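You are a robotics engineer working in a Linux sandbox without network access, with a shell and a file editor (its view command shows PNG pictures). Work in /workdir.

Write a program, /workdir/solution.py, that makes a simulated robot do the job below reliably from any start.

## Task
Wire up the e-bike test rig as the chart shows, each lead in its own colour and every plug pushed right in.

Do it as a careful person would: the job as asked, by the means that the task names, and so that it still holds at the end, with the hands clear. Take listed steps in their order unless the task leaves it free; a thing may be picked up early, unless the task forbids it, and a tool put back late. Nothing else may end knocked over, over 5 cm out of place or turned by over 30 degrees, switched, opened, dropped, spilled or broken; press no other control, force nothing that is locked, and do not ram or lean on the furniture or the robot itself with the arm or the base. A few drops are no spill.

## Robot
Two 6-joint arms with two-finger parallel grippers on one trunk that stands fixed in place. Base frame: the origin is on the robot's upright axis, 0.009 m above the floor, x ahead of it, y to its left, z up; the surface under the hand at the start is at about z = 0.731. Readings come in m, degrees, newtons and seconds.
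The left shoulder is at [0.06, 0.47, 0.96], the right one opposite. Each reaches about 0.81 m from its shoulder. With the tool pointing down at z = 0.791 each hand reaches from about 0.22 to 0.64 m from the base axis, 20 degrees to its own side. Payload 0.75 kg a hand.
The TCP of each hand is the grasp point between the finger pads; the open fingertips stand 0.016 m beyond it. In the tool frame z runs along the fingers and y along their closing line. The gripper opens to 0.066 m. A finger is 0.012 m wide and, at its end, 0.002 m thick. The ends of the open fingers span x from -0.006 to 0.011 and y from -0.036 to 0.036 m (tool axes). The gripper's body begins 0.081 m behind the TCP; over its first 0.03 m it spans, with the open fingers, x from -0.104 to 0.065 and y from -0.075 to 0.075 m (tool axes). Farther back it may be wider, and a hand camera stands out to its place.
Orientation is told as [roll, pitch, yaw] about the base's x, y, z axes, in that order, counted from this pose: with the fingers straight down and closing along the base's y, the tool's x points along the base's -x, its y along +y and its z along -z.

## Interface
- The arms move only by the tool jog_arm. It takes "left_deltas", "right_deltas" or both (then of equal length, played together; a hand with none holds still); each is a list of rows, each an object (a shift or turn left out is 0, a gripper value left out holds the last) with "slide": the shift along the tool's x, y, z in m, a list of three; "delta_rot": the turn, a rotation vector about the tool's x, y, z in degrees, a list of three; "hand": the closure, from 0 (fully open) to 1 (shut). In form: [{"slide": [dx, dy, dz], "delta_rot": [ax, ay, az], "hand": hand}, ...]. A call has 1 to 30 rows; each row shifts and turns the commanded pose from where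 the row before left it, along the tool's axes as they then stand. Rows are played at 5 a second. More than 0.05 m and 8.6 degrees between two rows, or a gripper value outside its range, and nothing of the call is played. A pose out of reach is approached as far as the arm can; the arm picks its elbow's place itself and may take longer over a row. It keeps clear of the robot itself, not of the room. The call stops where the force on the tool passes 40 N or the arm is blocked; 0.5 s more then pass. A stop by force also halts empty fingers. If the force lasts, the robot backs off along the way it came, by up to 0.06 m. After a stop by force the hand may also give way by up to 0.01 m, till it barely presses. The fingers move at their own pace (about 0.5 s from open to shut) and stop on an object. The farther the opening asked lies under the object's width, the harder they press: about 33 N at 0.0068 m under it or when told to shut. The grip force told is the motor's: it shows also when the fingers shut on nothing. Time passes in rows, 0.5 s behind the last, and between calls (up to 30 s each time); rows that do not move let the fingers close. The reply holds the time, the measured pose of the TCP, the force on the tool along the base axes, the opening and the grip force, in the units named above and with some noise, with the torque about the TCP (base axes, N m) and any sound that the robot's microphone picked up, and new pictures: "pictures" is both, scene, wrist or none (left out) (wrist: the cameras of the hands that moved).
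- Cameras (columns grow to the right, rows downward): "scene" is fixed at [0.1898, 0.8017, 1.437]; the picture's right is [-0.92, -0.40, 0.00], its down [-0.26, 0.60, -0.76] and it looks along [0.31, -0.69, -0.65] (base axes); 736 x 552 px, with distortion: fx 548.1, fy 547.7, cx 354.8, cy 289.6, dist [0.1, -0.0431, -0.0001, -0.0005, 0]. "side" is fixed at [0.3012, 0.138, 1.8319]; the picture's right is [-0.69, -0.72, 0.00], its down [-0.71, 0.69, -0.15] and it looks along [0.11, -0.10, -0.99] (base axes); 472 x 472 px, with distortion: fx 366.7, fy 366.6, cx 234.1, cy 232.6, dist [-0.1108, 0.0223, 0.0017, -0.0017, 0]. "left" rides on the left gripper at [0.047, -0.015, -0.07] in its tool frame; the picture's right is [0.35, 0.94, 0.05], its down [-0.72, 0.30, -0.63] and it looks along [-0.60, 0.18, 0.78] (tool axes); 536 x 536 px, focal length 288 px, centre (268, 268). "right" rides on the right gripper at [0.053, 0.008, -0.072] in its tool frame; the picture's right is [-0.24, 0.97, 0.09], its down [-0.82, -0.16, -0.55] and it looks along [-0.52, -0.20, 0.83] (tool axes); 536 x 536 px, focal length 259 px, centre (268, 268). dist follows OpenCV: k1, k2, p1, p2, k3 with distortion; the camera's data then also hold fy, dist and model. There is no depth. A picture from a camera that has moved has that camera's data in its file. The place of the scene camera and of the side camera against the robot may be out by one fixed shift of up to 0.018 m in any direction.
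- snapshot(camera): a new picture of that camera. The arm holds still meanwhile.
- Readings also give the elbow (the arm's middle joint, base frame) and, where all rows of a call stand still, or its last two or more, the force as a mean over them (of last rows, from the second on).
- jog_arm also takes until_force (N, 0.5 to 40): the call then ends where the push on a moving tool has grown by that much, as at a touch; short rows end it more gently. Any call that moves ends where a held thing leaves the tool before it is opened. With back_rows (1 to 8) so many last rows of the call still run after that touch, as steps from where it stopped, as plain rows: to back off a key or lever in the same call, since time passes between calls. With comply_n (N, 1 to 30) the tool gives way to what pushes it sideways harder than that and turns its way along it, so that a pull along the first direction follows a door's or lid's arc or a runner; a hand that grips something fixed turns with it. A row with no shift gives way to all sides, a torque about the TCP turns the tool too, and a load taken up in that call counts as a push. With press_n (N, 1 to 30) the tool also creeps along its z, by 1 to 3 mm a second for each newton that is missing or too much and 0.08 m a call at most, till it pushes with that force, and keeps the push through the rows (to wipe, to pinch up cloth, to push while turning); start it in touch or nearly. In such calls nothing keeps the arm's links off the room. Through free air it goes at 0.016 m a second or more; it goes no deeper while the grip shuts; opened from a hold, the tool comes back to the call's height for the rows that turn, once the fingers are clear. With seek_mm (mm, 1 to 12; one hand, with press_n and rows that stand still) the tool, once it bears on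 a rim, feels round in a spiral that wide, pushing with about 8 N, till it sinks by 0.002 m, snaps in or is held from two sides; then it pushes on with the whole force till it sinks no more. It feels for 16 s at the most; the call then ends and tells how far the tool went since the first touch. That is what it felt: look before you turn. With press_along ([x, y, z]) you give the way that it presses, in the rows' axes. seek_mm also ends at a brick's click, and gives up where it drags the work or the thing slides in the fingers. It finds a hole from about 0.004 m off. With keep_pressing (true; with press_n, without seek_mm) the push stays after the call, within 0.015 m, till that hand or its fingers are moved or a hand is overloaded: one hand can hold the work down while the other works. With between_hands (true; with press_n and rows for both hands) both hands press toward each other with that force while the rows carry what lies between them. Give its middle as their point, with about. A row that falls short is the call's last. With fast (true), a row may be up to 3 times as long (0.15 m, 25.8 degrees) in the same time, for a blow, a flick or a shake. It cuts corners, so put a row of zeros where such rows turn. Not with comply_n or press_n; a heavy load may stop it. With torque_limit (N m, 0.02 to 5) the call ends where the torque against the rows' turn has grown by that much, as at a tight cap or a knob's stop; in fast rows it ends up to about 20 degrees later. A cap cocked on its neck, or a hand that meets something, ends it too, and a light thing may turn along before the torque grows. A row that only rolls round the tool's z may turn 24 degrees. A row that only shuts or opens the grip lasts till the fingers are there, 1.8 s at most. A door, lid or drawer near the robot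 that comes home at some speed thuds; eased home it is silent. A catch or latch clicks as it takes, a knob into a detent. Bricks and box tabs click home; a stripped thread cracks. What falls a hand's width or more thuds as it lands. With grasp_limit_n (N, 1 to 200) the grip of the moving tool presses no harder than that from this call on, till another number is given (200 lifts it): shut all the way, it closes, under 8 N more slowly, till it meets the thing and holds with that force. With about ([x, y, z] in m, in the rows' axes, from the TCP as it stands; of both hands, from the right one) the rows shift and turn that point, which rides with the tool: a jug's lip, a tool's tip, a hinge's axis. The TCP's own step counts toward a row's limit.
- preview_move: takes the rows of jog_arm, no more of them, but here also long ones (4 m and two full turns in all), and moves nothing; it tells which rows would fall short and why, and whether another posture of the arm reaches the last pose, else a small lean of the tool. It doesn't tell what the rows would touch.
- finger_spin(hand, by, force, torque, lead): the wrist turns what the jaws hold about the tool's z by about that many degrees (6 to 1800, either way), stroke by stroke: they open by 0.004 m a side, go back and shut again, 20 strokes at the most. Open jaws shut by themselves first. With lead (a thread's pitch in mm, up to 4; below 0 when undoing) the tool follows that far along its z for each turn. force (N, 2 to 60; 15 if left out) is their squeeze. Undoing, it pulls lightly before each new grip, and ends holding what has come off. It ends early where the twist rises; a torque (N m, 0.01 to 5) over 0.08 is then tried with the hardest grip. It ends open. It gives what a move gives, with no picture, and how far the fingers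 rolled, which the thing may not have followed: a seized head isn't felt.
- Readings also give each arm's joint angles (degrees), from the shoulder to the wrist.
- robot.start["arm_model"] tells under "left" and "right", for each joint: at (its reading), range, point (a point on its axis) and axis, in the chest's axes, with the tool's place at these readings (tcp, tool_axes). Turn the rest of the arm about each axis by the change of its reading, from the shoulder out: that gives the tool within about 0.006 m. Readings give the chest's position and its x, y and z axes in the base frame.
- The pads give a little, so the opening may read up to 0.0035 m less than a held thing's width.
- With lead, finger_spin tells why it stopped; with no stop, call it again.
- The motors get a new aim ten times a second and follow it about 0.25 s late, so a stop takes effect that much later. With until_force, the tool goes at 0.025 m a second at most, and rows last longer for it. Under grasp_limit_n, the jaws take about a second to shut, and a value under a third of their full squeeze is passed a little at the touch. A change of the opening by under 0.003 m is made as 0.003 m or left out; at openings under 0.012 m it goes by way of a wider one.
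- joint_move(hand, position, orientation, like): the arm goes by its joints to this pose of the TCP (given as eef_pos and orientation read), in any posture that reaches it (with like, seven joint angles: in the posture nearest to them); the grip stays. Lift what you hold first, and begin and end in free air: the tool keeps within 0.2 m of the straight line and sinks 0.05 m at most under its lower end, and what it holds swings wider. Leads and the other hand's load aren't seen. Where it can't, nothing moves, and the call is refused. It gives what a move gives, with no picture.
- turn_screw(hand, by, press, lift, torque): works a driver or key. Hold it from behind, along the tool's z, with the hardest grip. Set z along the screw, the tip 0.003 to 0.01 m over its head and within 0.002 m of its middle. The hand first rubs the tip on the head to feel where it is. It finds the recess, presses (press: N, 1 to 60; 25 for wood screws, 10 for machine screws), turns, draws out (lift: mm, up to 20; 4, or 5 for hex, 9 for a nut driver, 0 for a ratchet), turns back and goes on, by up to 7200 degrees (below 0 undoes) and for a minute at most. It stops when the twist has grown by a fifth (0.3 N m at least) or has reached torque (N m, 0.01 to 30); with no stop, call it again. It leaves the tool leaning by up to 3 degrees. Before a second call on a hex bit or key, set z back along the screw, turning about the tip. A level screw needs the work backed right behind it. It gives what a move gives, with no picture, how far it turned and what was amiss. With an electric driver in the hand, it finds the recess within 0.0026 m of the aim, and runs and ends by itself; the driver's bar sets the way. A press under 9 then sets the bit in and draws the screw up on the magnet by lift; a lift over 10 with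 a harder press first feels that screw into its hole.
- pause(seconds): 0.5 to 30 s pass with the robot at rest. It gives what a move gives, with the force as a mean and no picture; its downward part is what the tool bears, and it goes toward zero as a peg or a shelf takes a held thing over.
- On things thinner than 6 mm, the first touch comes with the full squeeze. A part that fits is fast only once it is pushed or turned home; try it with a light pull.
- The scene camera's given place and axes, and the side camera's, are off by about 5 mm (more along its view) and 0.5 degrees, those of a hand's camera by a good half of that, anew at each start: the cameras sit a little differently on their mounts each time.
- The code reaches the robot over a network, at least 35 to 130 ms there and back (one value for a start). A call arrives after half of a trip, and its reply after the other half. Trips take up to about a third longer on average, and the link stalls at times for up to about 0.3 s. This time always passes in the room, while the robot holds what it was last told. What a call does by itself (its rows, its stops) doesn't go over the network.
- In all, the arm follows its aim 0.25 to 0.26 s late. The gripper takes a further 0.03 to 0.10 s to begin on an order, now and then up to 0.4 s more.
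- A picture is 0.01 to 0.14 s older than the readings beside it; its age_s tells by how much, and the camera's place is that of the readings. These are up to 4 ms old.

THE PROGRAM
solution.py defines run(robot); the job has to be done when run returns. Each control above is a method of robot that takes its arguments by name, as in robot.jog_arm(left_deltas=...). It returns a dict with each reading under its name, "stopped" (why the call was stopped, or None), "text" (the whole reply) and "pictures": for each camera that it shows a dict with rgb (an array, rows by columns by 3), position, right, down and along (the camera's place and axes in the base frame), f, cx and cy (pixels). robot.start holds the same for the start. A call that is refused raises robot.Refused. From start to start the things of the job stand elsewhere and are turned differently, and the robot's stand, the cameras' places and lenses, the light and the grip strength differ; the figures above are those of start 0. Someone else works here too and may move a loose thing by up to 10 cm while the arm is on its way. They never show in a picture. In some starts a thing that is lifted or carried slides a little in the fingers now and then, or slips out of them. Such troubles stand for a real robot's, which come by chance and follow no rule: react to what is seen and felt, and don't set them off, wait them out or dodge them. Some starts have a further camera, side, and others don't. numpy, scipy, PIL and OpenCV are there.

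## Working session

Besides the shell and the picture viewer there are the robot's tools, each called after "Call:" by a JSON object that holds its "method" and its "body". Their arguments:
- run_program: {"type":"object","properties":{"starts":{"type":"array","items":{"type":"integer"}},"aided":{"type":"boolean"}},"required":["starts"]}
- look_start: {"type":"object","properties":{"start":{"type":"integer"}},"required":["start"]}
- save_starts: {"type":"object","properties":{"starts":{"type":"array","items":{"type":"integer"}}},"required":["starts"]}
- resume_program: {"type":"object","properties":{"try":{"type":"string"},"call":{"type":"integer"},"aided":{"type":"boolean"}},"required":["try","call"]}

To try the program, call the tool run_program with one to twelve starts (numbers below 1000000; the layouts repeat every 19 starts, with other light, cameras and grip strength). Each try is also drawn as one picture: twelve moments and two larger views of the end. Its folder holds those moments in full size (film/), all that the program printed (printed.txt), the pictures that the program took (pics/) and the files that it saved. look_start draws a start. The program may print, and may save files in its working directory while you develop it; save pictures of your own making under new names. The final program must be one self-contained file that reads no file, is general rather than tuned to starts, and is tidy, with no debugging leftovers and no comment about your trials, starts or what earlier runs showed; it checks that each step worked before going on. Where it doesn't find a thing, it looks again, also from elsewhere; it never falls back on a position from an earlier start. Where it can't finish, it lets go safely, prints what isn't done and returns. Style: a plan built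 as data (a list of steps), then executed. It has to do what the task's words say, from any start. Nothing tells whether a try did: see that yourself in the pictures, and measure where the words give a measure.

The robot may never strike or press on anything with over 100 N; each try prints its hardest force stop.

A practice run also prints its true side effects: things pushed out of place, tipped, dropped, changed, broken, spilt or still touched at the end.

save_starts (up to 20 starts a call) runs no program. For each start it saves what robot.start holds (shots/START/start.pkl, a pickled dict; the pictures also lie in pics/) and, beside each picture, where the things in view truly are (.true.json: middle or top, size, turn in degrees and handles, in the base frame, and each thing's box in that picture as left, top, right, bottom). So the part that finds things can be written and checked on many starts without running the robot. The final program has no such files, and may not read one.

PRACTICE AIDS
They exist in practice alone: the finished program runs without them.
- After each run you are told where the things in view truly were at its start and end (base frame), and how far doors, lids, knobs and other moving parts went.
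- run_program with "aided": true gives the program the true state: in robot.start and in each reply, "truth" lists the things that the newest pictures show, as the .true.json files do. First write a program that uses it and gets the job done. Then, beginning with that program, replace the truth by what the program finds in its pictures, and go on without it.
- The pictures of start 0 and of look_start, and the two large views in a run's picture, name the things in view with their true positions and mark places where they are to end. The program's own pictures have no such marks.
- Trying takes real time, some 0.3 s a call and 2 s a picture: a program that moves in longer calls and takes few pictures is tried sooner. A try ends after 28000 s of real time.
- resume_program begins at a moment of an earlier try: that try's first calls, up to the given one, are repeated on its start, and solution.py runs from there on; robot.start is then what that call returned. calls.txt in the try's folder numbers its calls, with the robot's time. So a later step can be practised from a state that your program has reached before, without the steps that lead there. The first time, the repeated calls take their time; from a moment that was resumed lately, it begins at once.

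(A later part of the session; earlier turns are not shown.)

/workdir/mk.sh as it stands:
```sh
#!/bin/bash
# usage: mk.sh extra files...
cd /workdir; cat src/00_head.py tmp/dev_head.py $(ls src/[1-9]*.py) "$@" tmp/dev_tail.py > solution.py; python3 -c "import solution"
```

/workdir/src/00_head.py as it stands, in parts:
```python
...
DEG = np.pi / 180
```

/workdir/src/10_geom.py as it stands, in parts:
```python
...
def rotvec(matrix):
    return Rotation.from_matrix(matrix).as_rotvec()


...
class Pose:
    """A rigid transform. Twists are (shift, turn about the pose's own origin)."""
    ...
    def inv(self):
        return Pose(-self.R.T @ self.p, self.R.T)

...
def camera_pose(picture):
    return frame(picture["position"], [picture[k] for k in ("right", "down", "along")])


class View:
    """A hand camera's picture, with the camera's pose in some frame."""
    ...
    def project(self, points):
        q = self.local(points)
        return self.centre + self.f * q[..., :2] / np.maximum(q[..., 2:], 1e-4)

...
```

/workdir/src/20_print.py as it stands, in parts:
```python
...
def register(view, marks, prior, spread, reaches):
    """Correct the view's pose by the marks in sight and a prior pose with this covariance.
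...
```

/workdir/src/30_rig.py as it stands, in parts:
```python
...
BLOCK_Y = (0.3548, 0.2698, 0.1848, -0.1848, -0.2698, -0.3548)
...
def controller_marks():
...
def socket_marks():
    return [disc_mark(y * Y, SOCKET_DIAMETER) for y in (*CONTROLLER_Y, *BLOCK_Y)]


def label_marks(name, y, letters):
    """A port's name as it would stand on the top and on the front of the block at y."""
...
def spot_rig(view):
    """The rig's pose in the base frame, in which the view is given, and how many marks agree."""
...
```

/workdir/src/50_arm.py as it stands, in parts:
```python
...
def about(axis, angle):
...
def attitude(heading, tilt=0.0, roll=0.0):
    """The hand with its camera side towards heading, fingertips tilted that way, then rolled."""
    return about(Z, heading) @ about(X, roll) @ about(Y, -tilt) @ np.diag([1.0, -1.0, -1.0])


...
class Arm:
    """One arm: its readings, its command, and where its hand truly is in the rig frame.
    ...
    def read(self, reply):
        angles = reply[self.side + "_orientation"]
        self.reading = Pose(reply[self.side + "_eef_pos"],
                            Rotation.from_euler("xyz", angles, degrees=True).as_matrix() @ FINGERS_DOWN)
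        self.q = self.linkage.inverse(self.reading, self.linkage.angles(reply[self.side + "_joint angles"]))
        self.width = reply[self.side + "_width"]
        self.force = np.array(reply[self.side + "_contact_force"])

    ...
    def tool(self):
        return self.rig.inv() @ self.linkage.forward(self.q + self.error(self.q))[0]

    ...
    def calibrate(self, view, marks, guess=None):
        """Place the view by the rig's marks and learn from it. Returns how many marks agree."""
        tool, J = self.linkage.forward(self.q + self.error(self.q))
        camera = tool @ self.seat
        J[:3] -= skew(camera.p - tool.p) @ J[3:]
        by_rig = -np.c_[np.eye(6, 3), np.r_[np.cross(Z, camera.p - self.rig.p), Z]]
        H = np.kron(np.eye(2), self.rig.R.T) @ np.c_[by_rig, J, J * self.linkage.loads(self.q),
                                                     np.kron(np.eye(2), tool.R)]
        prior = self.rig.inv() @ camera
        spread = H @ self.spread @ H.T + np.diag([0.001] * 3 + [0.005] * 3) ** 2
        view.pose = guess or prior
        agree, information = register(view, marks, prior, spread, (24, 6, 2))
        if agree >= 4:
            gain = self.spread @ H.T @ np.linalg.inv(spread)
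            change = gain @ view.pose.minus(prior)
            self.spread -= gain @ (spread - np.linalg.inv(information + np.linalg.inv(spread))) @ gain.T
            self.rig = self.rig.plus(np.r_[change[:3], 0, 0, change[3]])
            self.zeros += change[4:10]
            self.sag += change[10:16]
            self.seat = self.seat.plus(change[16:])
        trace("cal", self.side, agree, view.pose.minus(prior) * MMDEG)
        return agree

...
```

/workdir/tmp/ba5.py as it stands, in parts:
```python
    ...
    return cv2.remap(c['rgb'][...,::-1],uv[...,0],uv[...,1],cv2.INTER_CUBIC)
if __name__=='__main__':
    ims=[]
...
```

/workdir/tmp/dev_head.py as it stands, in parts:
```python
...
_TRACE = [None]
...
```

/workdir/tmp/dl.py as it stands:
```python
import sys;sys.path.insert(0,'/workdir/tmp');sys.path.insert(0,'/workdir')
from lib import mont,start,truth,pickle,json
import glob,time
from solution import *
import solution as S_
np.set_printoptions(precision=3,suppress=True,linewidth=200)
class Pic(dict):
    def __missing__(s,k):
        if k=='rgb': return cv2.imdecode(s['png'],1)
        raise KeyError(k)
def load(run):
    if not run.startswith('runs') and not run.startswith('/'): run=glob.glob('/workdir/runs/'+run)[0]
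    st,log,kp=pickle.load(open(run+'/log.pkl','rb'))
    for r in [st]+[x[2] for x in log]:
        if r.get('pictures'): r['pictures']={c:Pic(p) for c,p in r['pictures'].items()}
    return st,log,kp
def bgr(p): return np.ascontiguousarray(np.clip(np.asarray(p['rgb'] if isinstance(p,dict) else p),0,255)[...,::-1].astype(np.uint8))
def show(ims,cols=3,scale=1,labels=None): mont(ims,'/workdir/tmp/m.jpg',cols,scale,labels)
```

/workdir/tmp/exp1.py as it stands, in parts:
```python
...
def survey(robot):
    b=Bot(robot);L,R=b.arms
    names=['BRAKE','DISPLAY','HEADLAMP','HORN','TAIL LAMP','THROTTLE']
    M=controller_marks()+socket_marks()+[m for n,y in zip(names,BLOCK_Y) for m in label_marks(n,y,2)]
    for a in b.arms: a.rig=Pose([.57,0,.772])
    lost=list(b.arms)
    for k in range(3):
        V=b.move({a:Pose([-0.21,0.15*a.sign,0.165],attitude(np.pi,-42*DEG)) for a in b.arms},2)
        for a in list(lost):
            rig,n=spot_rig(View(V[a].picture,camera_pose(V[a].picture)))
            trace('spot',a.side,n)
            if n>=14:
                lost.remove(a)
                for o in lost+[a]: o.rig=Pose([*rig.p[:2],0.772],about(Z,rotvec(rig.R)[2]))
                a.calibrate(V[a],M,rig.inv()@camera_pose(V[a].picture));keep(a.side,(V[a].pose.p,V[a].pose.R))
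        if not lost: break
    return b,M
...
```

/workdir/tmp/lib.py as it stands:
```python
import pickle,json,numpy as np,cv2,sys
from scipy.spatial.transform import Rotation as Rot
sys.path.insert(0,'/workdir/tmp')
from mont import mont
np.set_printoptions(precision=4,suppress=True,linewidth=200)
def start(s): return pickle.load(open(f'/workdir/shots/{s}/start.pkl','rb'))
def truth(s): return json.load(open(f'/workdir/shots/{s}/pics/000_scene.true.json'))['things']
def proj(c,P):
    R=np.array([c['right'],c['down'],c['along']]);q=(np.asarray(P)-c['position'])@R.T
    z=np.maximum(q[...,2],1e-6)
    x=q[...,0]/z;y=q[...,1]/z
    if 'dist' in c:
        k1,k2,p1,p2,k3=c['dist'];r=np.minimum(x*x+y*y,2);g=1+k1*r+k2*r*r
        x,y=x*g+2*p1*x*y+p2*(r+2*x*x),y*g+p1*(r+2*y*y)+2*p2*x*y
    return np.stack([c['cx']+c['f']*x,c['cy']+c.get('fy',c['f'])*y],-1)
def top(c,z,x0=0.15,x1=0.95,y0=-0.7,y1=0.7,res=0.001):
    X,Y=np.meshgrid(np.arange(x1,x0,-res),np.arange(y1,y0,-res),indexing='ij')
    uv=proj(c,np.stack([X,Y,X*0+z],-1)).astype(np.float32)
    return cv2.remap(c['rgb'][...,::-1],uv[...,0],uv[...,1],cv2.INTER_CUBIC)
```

```bash
cd /workdir; grep -v slack runs/007_start3/trace.txt | grep -v ' t ' | cut -c1-200; grep -E 'jm|jog|rig' runs/007_start1/trace.txt | cut -c1-200
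```

```text
#1 spot left 4
#1 spot right 21
#1 cal right 37 [0.73 -4.17 -4.32 1.09 0.41 0.03]
#2 spot left 28
#2 cal left 46 [-4.70 -0.42 2.29 0.06 -1.53 0.05]
#3 cal left 29 [-0.15 2.91 -2.77 1.61 0.96 -0.65]
#3 cal right 19 [-6.64 -3.17 2.23 1.61 -2.44 -0.58]
#4 cal right 0 [0.00 0.00 0.00 0.00 0.00 0.00]
#4 cal left 16 [0.10 -0.08 0.33 -0.15 -0.20 -0.01]
#5 cal left 18 [0.01 -0.79 -0.52 -0.01 -0.07 0.02]
#5 cal right 18 [-1.04 -3.33 -1.61 0.10 -0.48 -0.01]
#6 cal left 3 [1.80 -6.17 -2.06 0.18 0.15 0.07]
#6 cal right 15 [-2.20 1.15 -1.61 -0.01 -0.11 -0.05]
#7 cal left 0 [0.00 0.00 0.00 0.00 0.00 0.00]
#7 cal right 7 [0.18 -0.38 -0.33 0.10 0.00 -0.02]
#8 cal left 0 [0.00 0.00 0.00 0.00 0.00 0.00]
#8 cal right 14 [-0.80 0.95 0.46 0.07 -0.59 -0.01]
#9 cal left 0 [0.00 0.00 0.00 0.00 0.00 0.00]
#9 cal right 12 [-0.46 0.24 0.08 0.05 -0.28 0.01]
#10 cal left 0 [0.00 0.00 0.00 0.00 0.00 0.00]
#10 cal right 14 [0.00 0.51 0.48 -0.07 -0.19 -0.09]
#11 cal left 0 [0.00 0.00 0.00 0.00 0.00 0.00]
#11 cal right 12 [-0.15 0.28 -0.01 -0.01 -0.14 -0.11]
#12 cal left 0 [0.00 0.00 0.00 0.00 0.00 0.00]
#13 cal left 0 [0.00 0.00 0.00 0.00 0.00 0.00]
#14 cal left 0 [0.00 0.00 0.00 0.00 0.00 0.00]
#14 cal right 8 [0.16 -0.01 0.26 -0.11 0.06 -0.05]
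#15 cal left 0 [0.00 0.00 0.00 0.00 0.00 0.00]
#15 cal right 5 [-0.02 -0.00 -0.31 -0.04 0.02 -0.06]
#16 cal left 7 [-5.28 -7.71 -2.62 0.14 -0.19 0.08]
#16 cal right 27 [0.17 0.17 0.18 -0.11 0.06 -0.12]
#16 left rig [569.28 -91.37 777.97] [0.00 0.00 5.34] zeros [-0.00 -0.26 -0.33 1.60 2.14 -2.17] sag [0.00 0.01 0.01 -0.06 -0.09 0.00] seat [47.77 -12.42 -68.05]
#16 right rig [586.96 -90.73 778.62] [0.00 0.00 5.30] zeros [-0.00 -0.41 -0.63 0.92 -3.45 -3.87] sag [0.00 0.01 0.01 -0.11 -0.31 0.00] seat [48.65 5.33 -68.90]
#17 jm 36.700 [-4.10 5.10 -20.80 1.89 1.62 0.05]
#18 jog 0 [-4.20 5.10 -20.70 1.89 1.62 0.05]
#19 jog -0.020 [-1.30 1.30 -22.50 0.33 0.42 0.18]
#20 jog 0.020 [-4.20 4.70 -19.60 1.89 1.62 -0.05]
#21 jog 0.020 [-3.40 4.00 -0.30 1.80 1.61 -0.09]
#22 jog -0.020 [-0.80 0.60 -2.60 0.33 0.42 0.08]
#23 jm 42.700 [-6.00 -2.00 -17.10 -0.81 2.17 -0.01]
#24 jog 0 [-6.00 -2.00 -17.00 -0.81 2.27 -0.11]
#25 jog -0.020 [-1.40 0.10 -20.80 -0.20 0.59 0.12]
#26 jog 0.020 [-6.00 -2.20 -17.10 -0.72 2.28 0.03]
#27 jog 0.020 [-5.00 -1.60 2.90 -0.82 2.27 -0.01]
#28 jog -0.020 [-1.00 -0.20 -3.50 -0.11 0.60 -0.04]
#1 slack right lead [0.13 0.59 0.26 -0.13 -0.08 0.21] way [1.00 1.00 1.00 -1.00 -1.00 1.00] miss [-0.80 -0.30 -2.30 -0.30 0.20 0.23]
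#1 spot right 19
#1 cal right 31 [4.67 -3.49 -3.96 1.08 1.57 -0.02]
#2 slack right lead [-0.22 0.52 -0.56 0.10 0.06 -0.46] way [-1.00 1.00 -1.00 1.00 1.00 -1.00] miss [-0.74 -0.53 -0.88 -0.19 0.21 -0.39]
#2 cal right 19 [-2.22 0.06 1.30 0.60 0.34 0.69]
#3 slack right lead [0.02 0.46 0.27 -0.85 -0.25 0.56] way [-1.00 1.00 1.00 -1.00 -1.00 1.00] miss [-0.35 -1.42 -1.13 0.15 0.40 -0.32]
#3 cal right 14 [-1.20 0.86 -0.53 0.14 -0.11 -0.07]
#4 slack right lead [-0.27 0.41 -0.53 -0.20 0.17 0.08] way [1.00 1.00 -1.00 1.00 1.00 1.00] miss [-2.23 3.87 -0.24 0.29 0.09 0.33]
#4 cal right 19 [-0.34 -0.14 -0.77 0.08 -0.25 0.02]
#5 slack right lead [0.00 -1.34 0.82 -0.42 -0.43 -0.19] way [1.00 -1.00 1.00 -1.00 -1.00 -1.00] miss [1.26 -0.30 -1.87 0.07 0.23 -0.63]
#5 cal right 9 [3.10 2.25 -0.06 0.09 -0.06 -0.01]
#6 slack right lead [-0.09 0.36 -0.13 -0.14 -0.11 0.43] way [1.00 1.00 -1.00 1.00 1.00 1.00] miss [-0.42 1.07 0.92 0.12 0.28 0.18]
#6 cal right 4 [0.66 -0.18 0.03 -0.02 -0.09 0.05]
#7 slack right lead [-0.18 -1.02 0.71 -1.04 -0.44 0.67] way [-1.00 -1.00 1.00 -1.00 -1.00 -1.00] miss [-1.86 1.77 1.05 0.28 0.25 0.15]
#7 cal right 5 [-0.73 0.84 -0.44 -0.08 -0.13 -0.05]
#8 slack right lead [-0.18 0.51 -0.34 -0.94 -0.22 0.66] way [-1.00 1.00 -1.00 1.00 -1.00 -1.00] miss [-2.04 0.80 -0.93 0.39 0.38 0.00]
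#8 cal right 9 [-0.51 0.05 -0.12 0.01 -0.30 -0.02]
#9 slack right lead [-0.13 0.50 -0.43 -1.03 0.01 0.63] way [-1.00 1.00 -1.00 -1.00 -1.00 -1.00] miss [-0.81 0.72 -0.53 0.41 0.22 0.00]
#9 cal right 9 [-0.09 0.31 0.24 -0.05 -0.19 -0.08]
#10 slack right lead [-0.21 0.48 -0.25 -1.46 -0.02 1.23] way [-1.00 1.00 -1.00 -1.00 1.00 -1.00] miss [-0.82 2.06 0.09 0.30 0.33 0.25]
#10 cal right 9 [-0.04 0.29 -0.07 -0.05 -0.19 -0.08]
#11 slack right lead [-0.18 -1.40 0.68 -1.25 -0.25 0.78] way [-1.00 -1.00 1.00 1.00 -1.00 -1.00] miss [-3.01 0.09 -3.54 0.24 0.82 -0.29]
#11 cal right 6 [0.12 0.30 -0.06 0.14 -0.05 -0.07]
#12 slack right lead [-0.46 0.28 -0.33 -1.92 0.10 1.09] way [-1.00 1.00 -1.00 1.00 1.00 -1.00] miss [-2.67 4.04 -2.69 0.78 0.57 -0.14]
#12 cal right 8 [0.37 0.51 -0.14 0.11 0.04 -0.09]
#13 slack right lead [-0.12 0.37 -0.28 -0.95 0.31 0.85] way [1.00 1.00 -1.00 -1.00 1.00 1.00] miss [-0.09 2.58 1.41 0.50 0.08 0.32]
#13 cal right 4 [-0.16 -0.23 0.02 -0.21 -0.03 -0.09]
#14 slack right lead [0.05 0.34 -0.08 -0.44 -0.23 0.41] way [-1.00 1.00 -1.00 1.00 1.00 -1.00] miss [2.02 -3.96 0.43 -0.14 0.33 -0.57]
#14 cal right 6 [-0.12 -0.13 0.01 -0.08 -0.03 0.01]
#15 slack right lead [-0.08 -1.11 0.68 -0.85 -0.13 0.49] way [-1.00 -1.00 1.00 1.00 1.00 -1.00] miss [-0.79 2.45 2.01 0.58 0.13 0.03]
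#15 cal right 18 [-0.15 -0.12 -0.28 -0.00 -0.00 0.00]
#15 left rig [572.31 25.83 777.85] [0.00 0.00 6.87] zeros [0.00 -0.16 -0.65 1.40 -3.47 -3.49] sag [0.00 -0.02 0.02 0.00 -0.07 0.00] seat [47.22 -5.81 -68.62]
#15 right rig [548.17 32.88 777.76] [0.00 0.00 7.90] zeros [-0.00 -0.71 0.13 2.45 -0.01 -0.70] sag [0.00 -0.00 0.02 -0.18 -0.11 -0.00] seat [49.84 15.29 -71.75]
#16 jm 31.200 [-4.90 4.10 -14.40 1.17 1.58 0.07]
#17 jog 0 [-5.00 4.20 -14.50 1.26 1.59 0.11]
#18 jog -0.020 [-1.00 1.10 -21.00 0.24 0.42 0.12]
#19 jog 0.020 [-4.60 3.80 -14.60 1.26 1.59 0.11]
#20 jog 0.020 [-4.50 3.60 5.10 1.27 1.59 0.01]
#21 jog -0.020 [-1.10 1.30 -1.40 0.24 0.42 0.12]
#22 jm 36.800 [-5.20 -3.90 -19.90 -1.42 1.99 -0.05]
#23 jog 0 [-5.40 -4.00 -19.90 -1.43 2.09 -0.15]
#24 jog -0.020 [-1.30 -1.10 -22.10 -0.26 0.46 0.01]
#25 jog 0.020 [-5.10 -3.60 -19.20 -1.43 2.09 -0.05]
#26 jog 0.020 [-4.60 -3.50 0.90 -1.44 2.09 0.05]
#27 jog -0.020 [-0.90 -0.70 -1.70 -0.34 0.45 0.06]
```

```bash
cd /workdir; grep 'slack left' runs/007_start1/trace.txt | cut -c1-200 | sed 's/\.00//g'
```

```text
#1 slack left lead [-0.41 0.45 0.60 0.28 -0.28 -0.33] way [-1 1 1 1 -1 -1] miss [1.30 0.90 -1.70 0.30 0.20 0.17]
#2 slack left lead [0.17 -0 -0.49 -0.27 0.25 0.04] way [1 1 -1 -1 1 1] miss [0.15 -0.05 -3.29 0.48 0.14 -0.12]
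#3 slack left lead [-0.17 -0.66 1.82 0.84 -1.19 -0.98] way [1 1 -1 1 -1 1] miss [3.82 -1.07 -4.39 0.20 0.75 0.22]
#4 slack left lead [-0.15 -1.25 0.84 0.12 -0.26 0.04] way [1 -1 1 -1 -1 1] miss [1.62 -2.67 -2.19 -0.54 -0.17 -0.09]
#5 slack left lead [-0 0.03 0.68 0.60 0.13 0.23] way [-1 -1 1 1 -1 1] miss [5.44 -9.76 12.31 -1.92 -1.84 0.06]
#6 slack left lead [0.15 0.36 -0.29 0.21 0.18 -0.06] way [-1 1 -1 -1 1 -1] miss [-0.92 -2.18 6.84 -0.52 -0.20 0.08]
#7 slack left lead [0.05 -0.71 0.52 0.73 -0.08 -0.45] way [1 -1 1 -1 -1 1] miss [-2.02 -2.13 -1.60 -0.32 0.46 -0.14]
#8 slack left lead [0.01 0.35 -0.32 0.35 -0.05 0.02] way [1 1 -1 1 -1 1] miss [2.48 -1.77 0.08 -0.30 -0.14 0.17]
#9 slack left lead [0.16 0.34 -0.31 0.46 0.02 -0.05] way [1 1 -1 1 -1 1] miss [0.42 -2.26 0.91 -0.33 -0.10 -0.01]
#10 slack left lead [0.23 0.37 -0.41 0.24 0.18 0.35] way [1 1 -1 1 -1 1] miss [-0.22 -1.52 0.41 -0.38 -0.10 0.18]
#11 slack left lead [0.15 -1.03 0.63 2.11 0.02 -1.53] way [1 -1 1 1 -1 1] miss [0.35 -1.35 -1.77 -0.39 0.53 0.28]
#12 slack left lead [0.33 0.12 -0.03 1.90 -0.15 -1.06] way [1 1 -1 1 -1 1] miss [2.55 -3.21 -0.01 -0.53 0.09 0.37]
#13 slack left lead [0.21 0.49 -0.27 0.57 -0.07 -0.15] way [-1 1 -1 -1 1 -1] miss [-5.44 2.14 -0.94 -0.09 0.67 0.26]
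#14 slack left lead [0.02 0.36 -0.01 0.52 -0.62 -0.45] way [1 1 -1 -1 -1 1] miss [-0.16 2.86 -0.41 0.23 0.50 0.47]
#15 slack left lead [0.08 -0.87 0.53 0.37 0.05 -0.03] way [1 -1 1 -1 1 1] miss [-3.01 0.50 -2.10 -0.15 0.46 0.11]
```

```bash
cd /workdir/tmp && cat > v.py <<'EOF'
from dl import *
st,log,kp=load(sys.argv[1]);ims=[];lab=[]
for a in sys.argv[4:]:
    i=int(a[:-1]);h={'l':'left','r':'right','s':'scene'}[a[-1]]
    im=bgr(log[i-1][2]['pictures'][h]);ims.append(im);lab.append(a)
show(ims,int(sys.argv[2]),float(sys.argv[3]),lab)
EOF
python3 v.py 007_start3 3 0.9 3l 3r 4r 7l 9l 11l 8r 11r 15r
```

```text
(no output)
```

View /workdir/tmp/m.jpg

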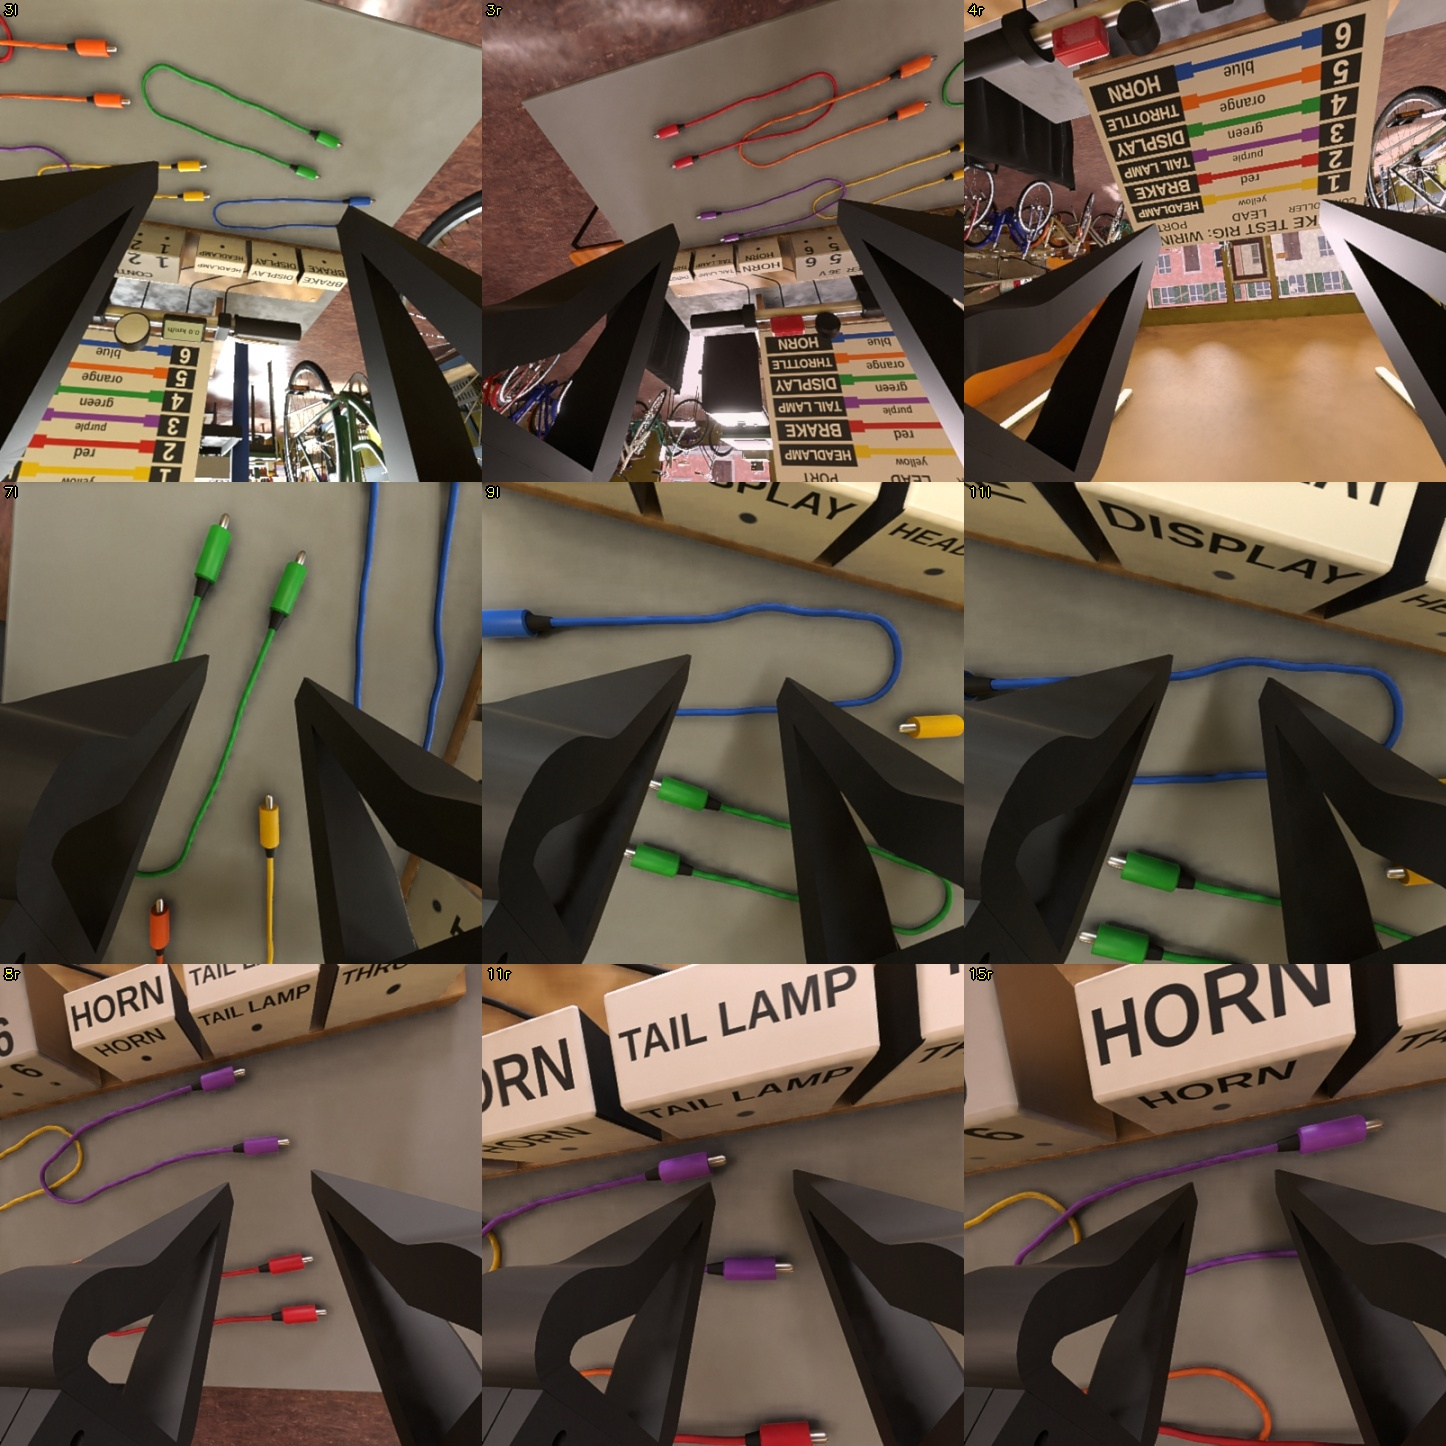

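```bash
cd /workdir/tmp && cat > t3.py <<'EOF'
from dl import *
A=[]
for s in range(20):
    st=start(s)
    for h in('left','right'):
        a=Arm(st,h);p=st['pictures'][h]
        R=attitude(0,28*DEG);tool=Pose(np.array([-.03,0,0])-R[:,2]*.01,R)
        v=View(p,tool@a.seat)
        px=v.project([[-.03,0,0],[0,0,0],[0,0,.028],[.018,0,.028],[.03,0,.034]])
        A.append(np.r_[a.seat.p*1e3,np.arctan2(-a.seat.R[0,2],a.seat.R[2,2])/DEG,np.arcsin(a.seat.R[1,2])/DEG,p['f'],px[:,1],px[1,0],v.pose.p*1e3,p['rgb'].shape[0]])
A=np.array(A);np.set_printoptions(precision=0)
print(A.min(0));print(np.median(A,0));print(A.max(0));print(A[np.argsort(A[:,9])[:8]])
EOF
python3 t3.py
```

```text
[ 43. -19. -75.  30. -13. 250. 223. 129.  98.   4. -97. 224. -30. -19.  92. 536.]
[ 51.  -1. -71.  36.   0. 278. 253. 165. 139.  59. -21. 276. -23.   1.  96. 536.]
[ 57.  19. -68.  40.  12. 310. 283. 207. 191. 127.  68. 311. -18.  19. 101. 536.]
[[ 48.  16. -72.  40.  -7. 283. 223. 129.  98.   4. -97. 224. -26. -16.  95. 536.]
 [ 43.  16. -71.  37.  -8. 262. 230. 141. 103.  15. -80. 235. -30. -16.  92. 536.]
 [ 53. -10. -71.  38.  11. 309. 241. 141. 112.  16. -82. 255. -21.  10.  96. 536.]
 [ 51.  18. -75.  38. -12. 306. 228. 133. 107.  18. -71. 240. -25. -18.  99. 536.]
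 [ 51.  10. -72.  36. -13. 302. 239. 144. 117.  28. -60. 276. -23. -10.  97. 536.]
 [ 54.   9. -71.  37. -11. 310. 244. 146. 121.  29. -63. 276. -20.  -9.  97. 536.]
 [ 49. -15. -70.  38.  11. 288. 236. 145. 119.  30. -62. 304. -24.  15.  93. 536.]
 [ 50.  -9. -68.  37.   6. 288. 248. 153. 124.  31. -65. 289. -22.   9.  93. 536.]]
```

```bash
cd /workdir/tmp && cat > t4.py <<'EOF'
from dl import *
L=pickle.load(open('../runs/004_start0/log.pkl','rb'))
ims=[cv2.resize(bgr(L[i][3]['pictures']['left'])[150:330,200:380],None,fx=2.7,fy=2.7,interpolation=cv2.INTER_CUBIC) for i in(2,3,4,8)]
L=pickle.load(open('../runs/003_start0/log.pkl','rb'))
ims+=[cv2.resize(bgr(L[i][3]['pictures'][L[i][0]]),(486,486)) for i in(9,)]
st,log,kp=load('007_start3')
ims+=[cv2.resize(bgr(log[14][2]['pictures']['right'])[120:250,345:475],(486,486),interpolation=cv2.INTER_CUBIC)]
show(ims,3,1,list(range(6)))
EOF
python3 t4.py
```

```text
(no output)
```

View /workdir/tmp/m.jpg

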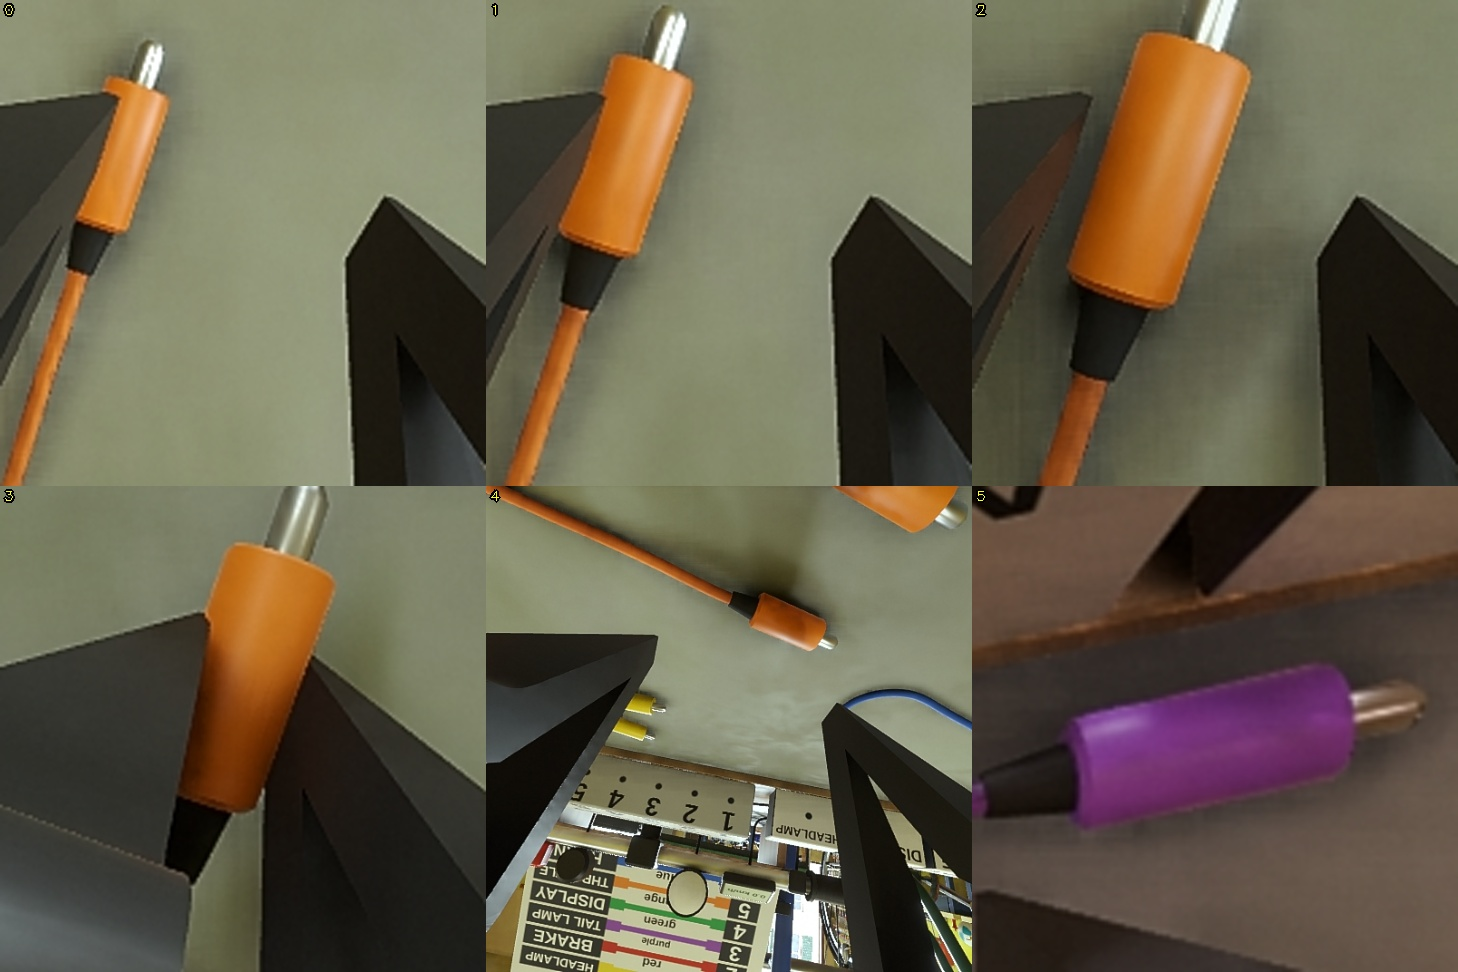

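```bash
cd /workdir && python3 - <<'EOF'
s=open('src/50_arm.py').read()
s=s.replace('''        agree, information = register(view, marks, prior, spread, (24, 6, 2))
''','''        nearest = min(np.linalg.norm(mark.middle - prior.p) for mark in marks)
        doubt = np.sqrt(np.diag(spread)[:3].max() / nearest ** 2 + np.diag(spread)[3:].max())
        reach = np.clip(4 * doubt * view.f, 12, 0.036 * view.f / nearest if nearest < 0.6 else 12)
        agree, information = register(view, marks, prior, spread, (reach, 6, 2))
''')
open('src/50_arm.py','w').write(s)
EOF
./mk.sh tmp/exp1.py tmp/exp1b.py; cd tmp; cat > t5.py <<'EOF'
from dl import *
S_._TRACE[0]=open('/dev/null','w')
names=['BRAKE','DISPLAY','HEADLAMP','HORN','TAIL LAMP','THROTTLE']
M=controller_marks()+socket_marks()+[m for n,y in zip(names,BLOCK_Y) for m in label_marks(n,y,2)]
def replay(run,h):
    st,log,kp=load(run);a=Arm(st,h);ok=False;out=[]
    for i,(n,k,r,_) in enumerate(log):
        p=(r.get('pictures') or {}).get(h)
        if not p: continue
        a.read(r);v=View(p,camera_pose(p))
        if not ok:
            rig,n=spot_rig(v)
            if n<14: continue
            ok=True;a.rig=Pose([*rig.p[:2],0.772],about(Z,rotvec(rig.R)[2]));n=a.calibrate(v,M,rig.inv()@v.pose)
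        else: n=a.calibrate(v,M)
        out.append((i+1,v,n,a.seat,a.width,a.q.copy(),a.tool))
    return out
if __name__=='__main__':
  ims=[];ALL={}
  for run in('007_start1','007_start3'):
    for h in('left','right'):
        o=replay(run,h);print([x[2] for x in o]);ALL[run,h]=[(i,v.pose.p,v.pose.R,n) for i,v,n,*_ in o]
        st=load(run)[0]
        i,v,n,seat,w,*_=o[-1];im=cv2.resize(bgr(v.rgb),None,fx=2,fy=2)
        for S,c in((Arm(st,h).seat,(0,0,255)),(o[2][3],(255,0,0)),(seat,(0,255,0))):
            vv=View(v.picture,S)
            for sg in(1,-1):
                P=vv.project([[-.006,sg*w/2,.016],[.006,sg*w/2,.016],[.02,sg*w/2,-.04],[.02,sg*(w/2+.025),-.04],[.006,sg*(w/2+.002),.016]])
                cv2.polylines(im,[((P+.5)*2).astype(np.int32)],False,c,1)
        ims.append(im[250:750,200:900])
  show(ims,2,1,list(range(4)));pickle.dump(ALL,open('cams7.pkl','wb'))
EOF
python3 t5.py
```

```text
[48, 26, 0, 19, 6, 0, 0, 7, 6, 5, 3, 4, 0, 5, 13]
[31, 19, 14, 19, 9, 4, 5, 9, 9, 9, 6, 8, 4, 6, 18]
[46, 29, 16, 18, 3, 0, 0, 4, 3, 4, 0, 3, 0, 5, 7]
[37, 38, 19, 0, 18, 15, 7, 14, 12, 14, 12, 8, 5, 27]
```

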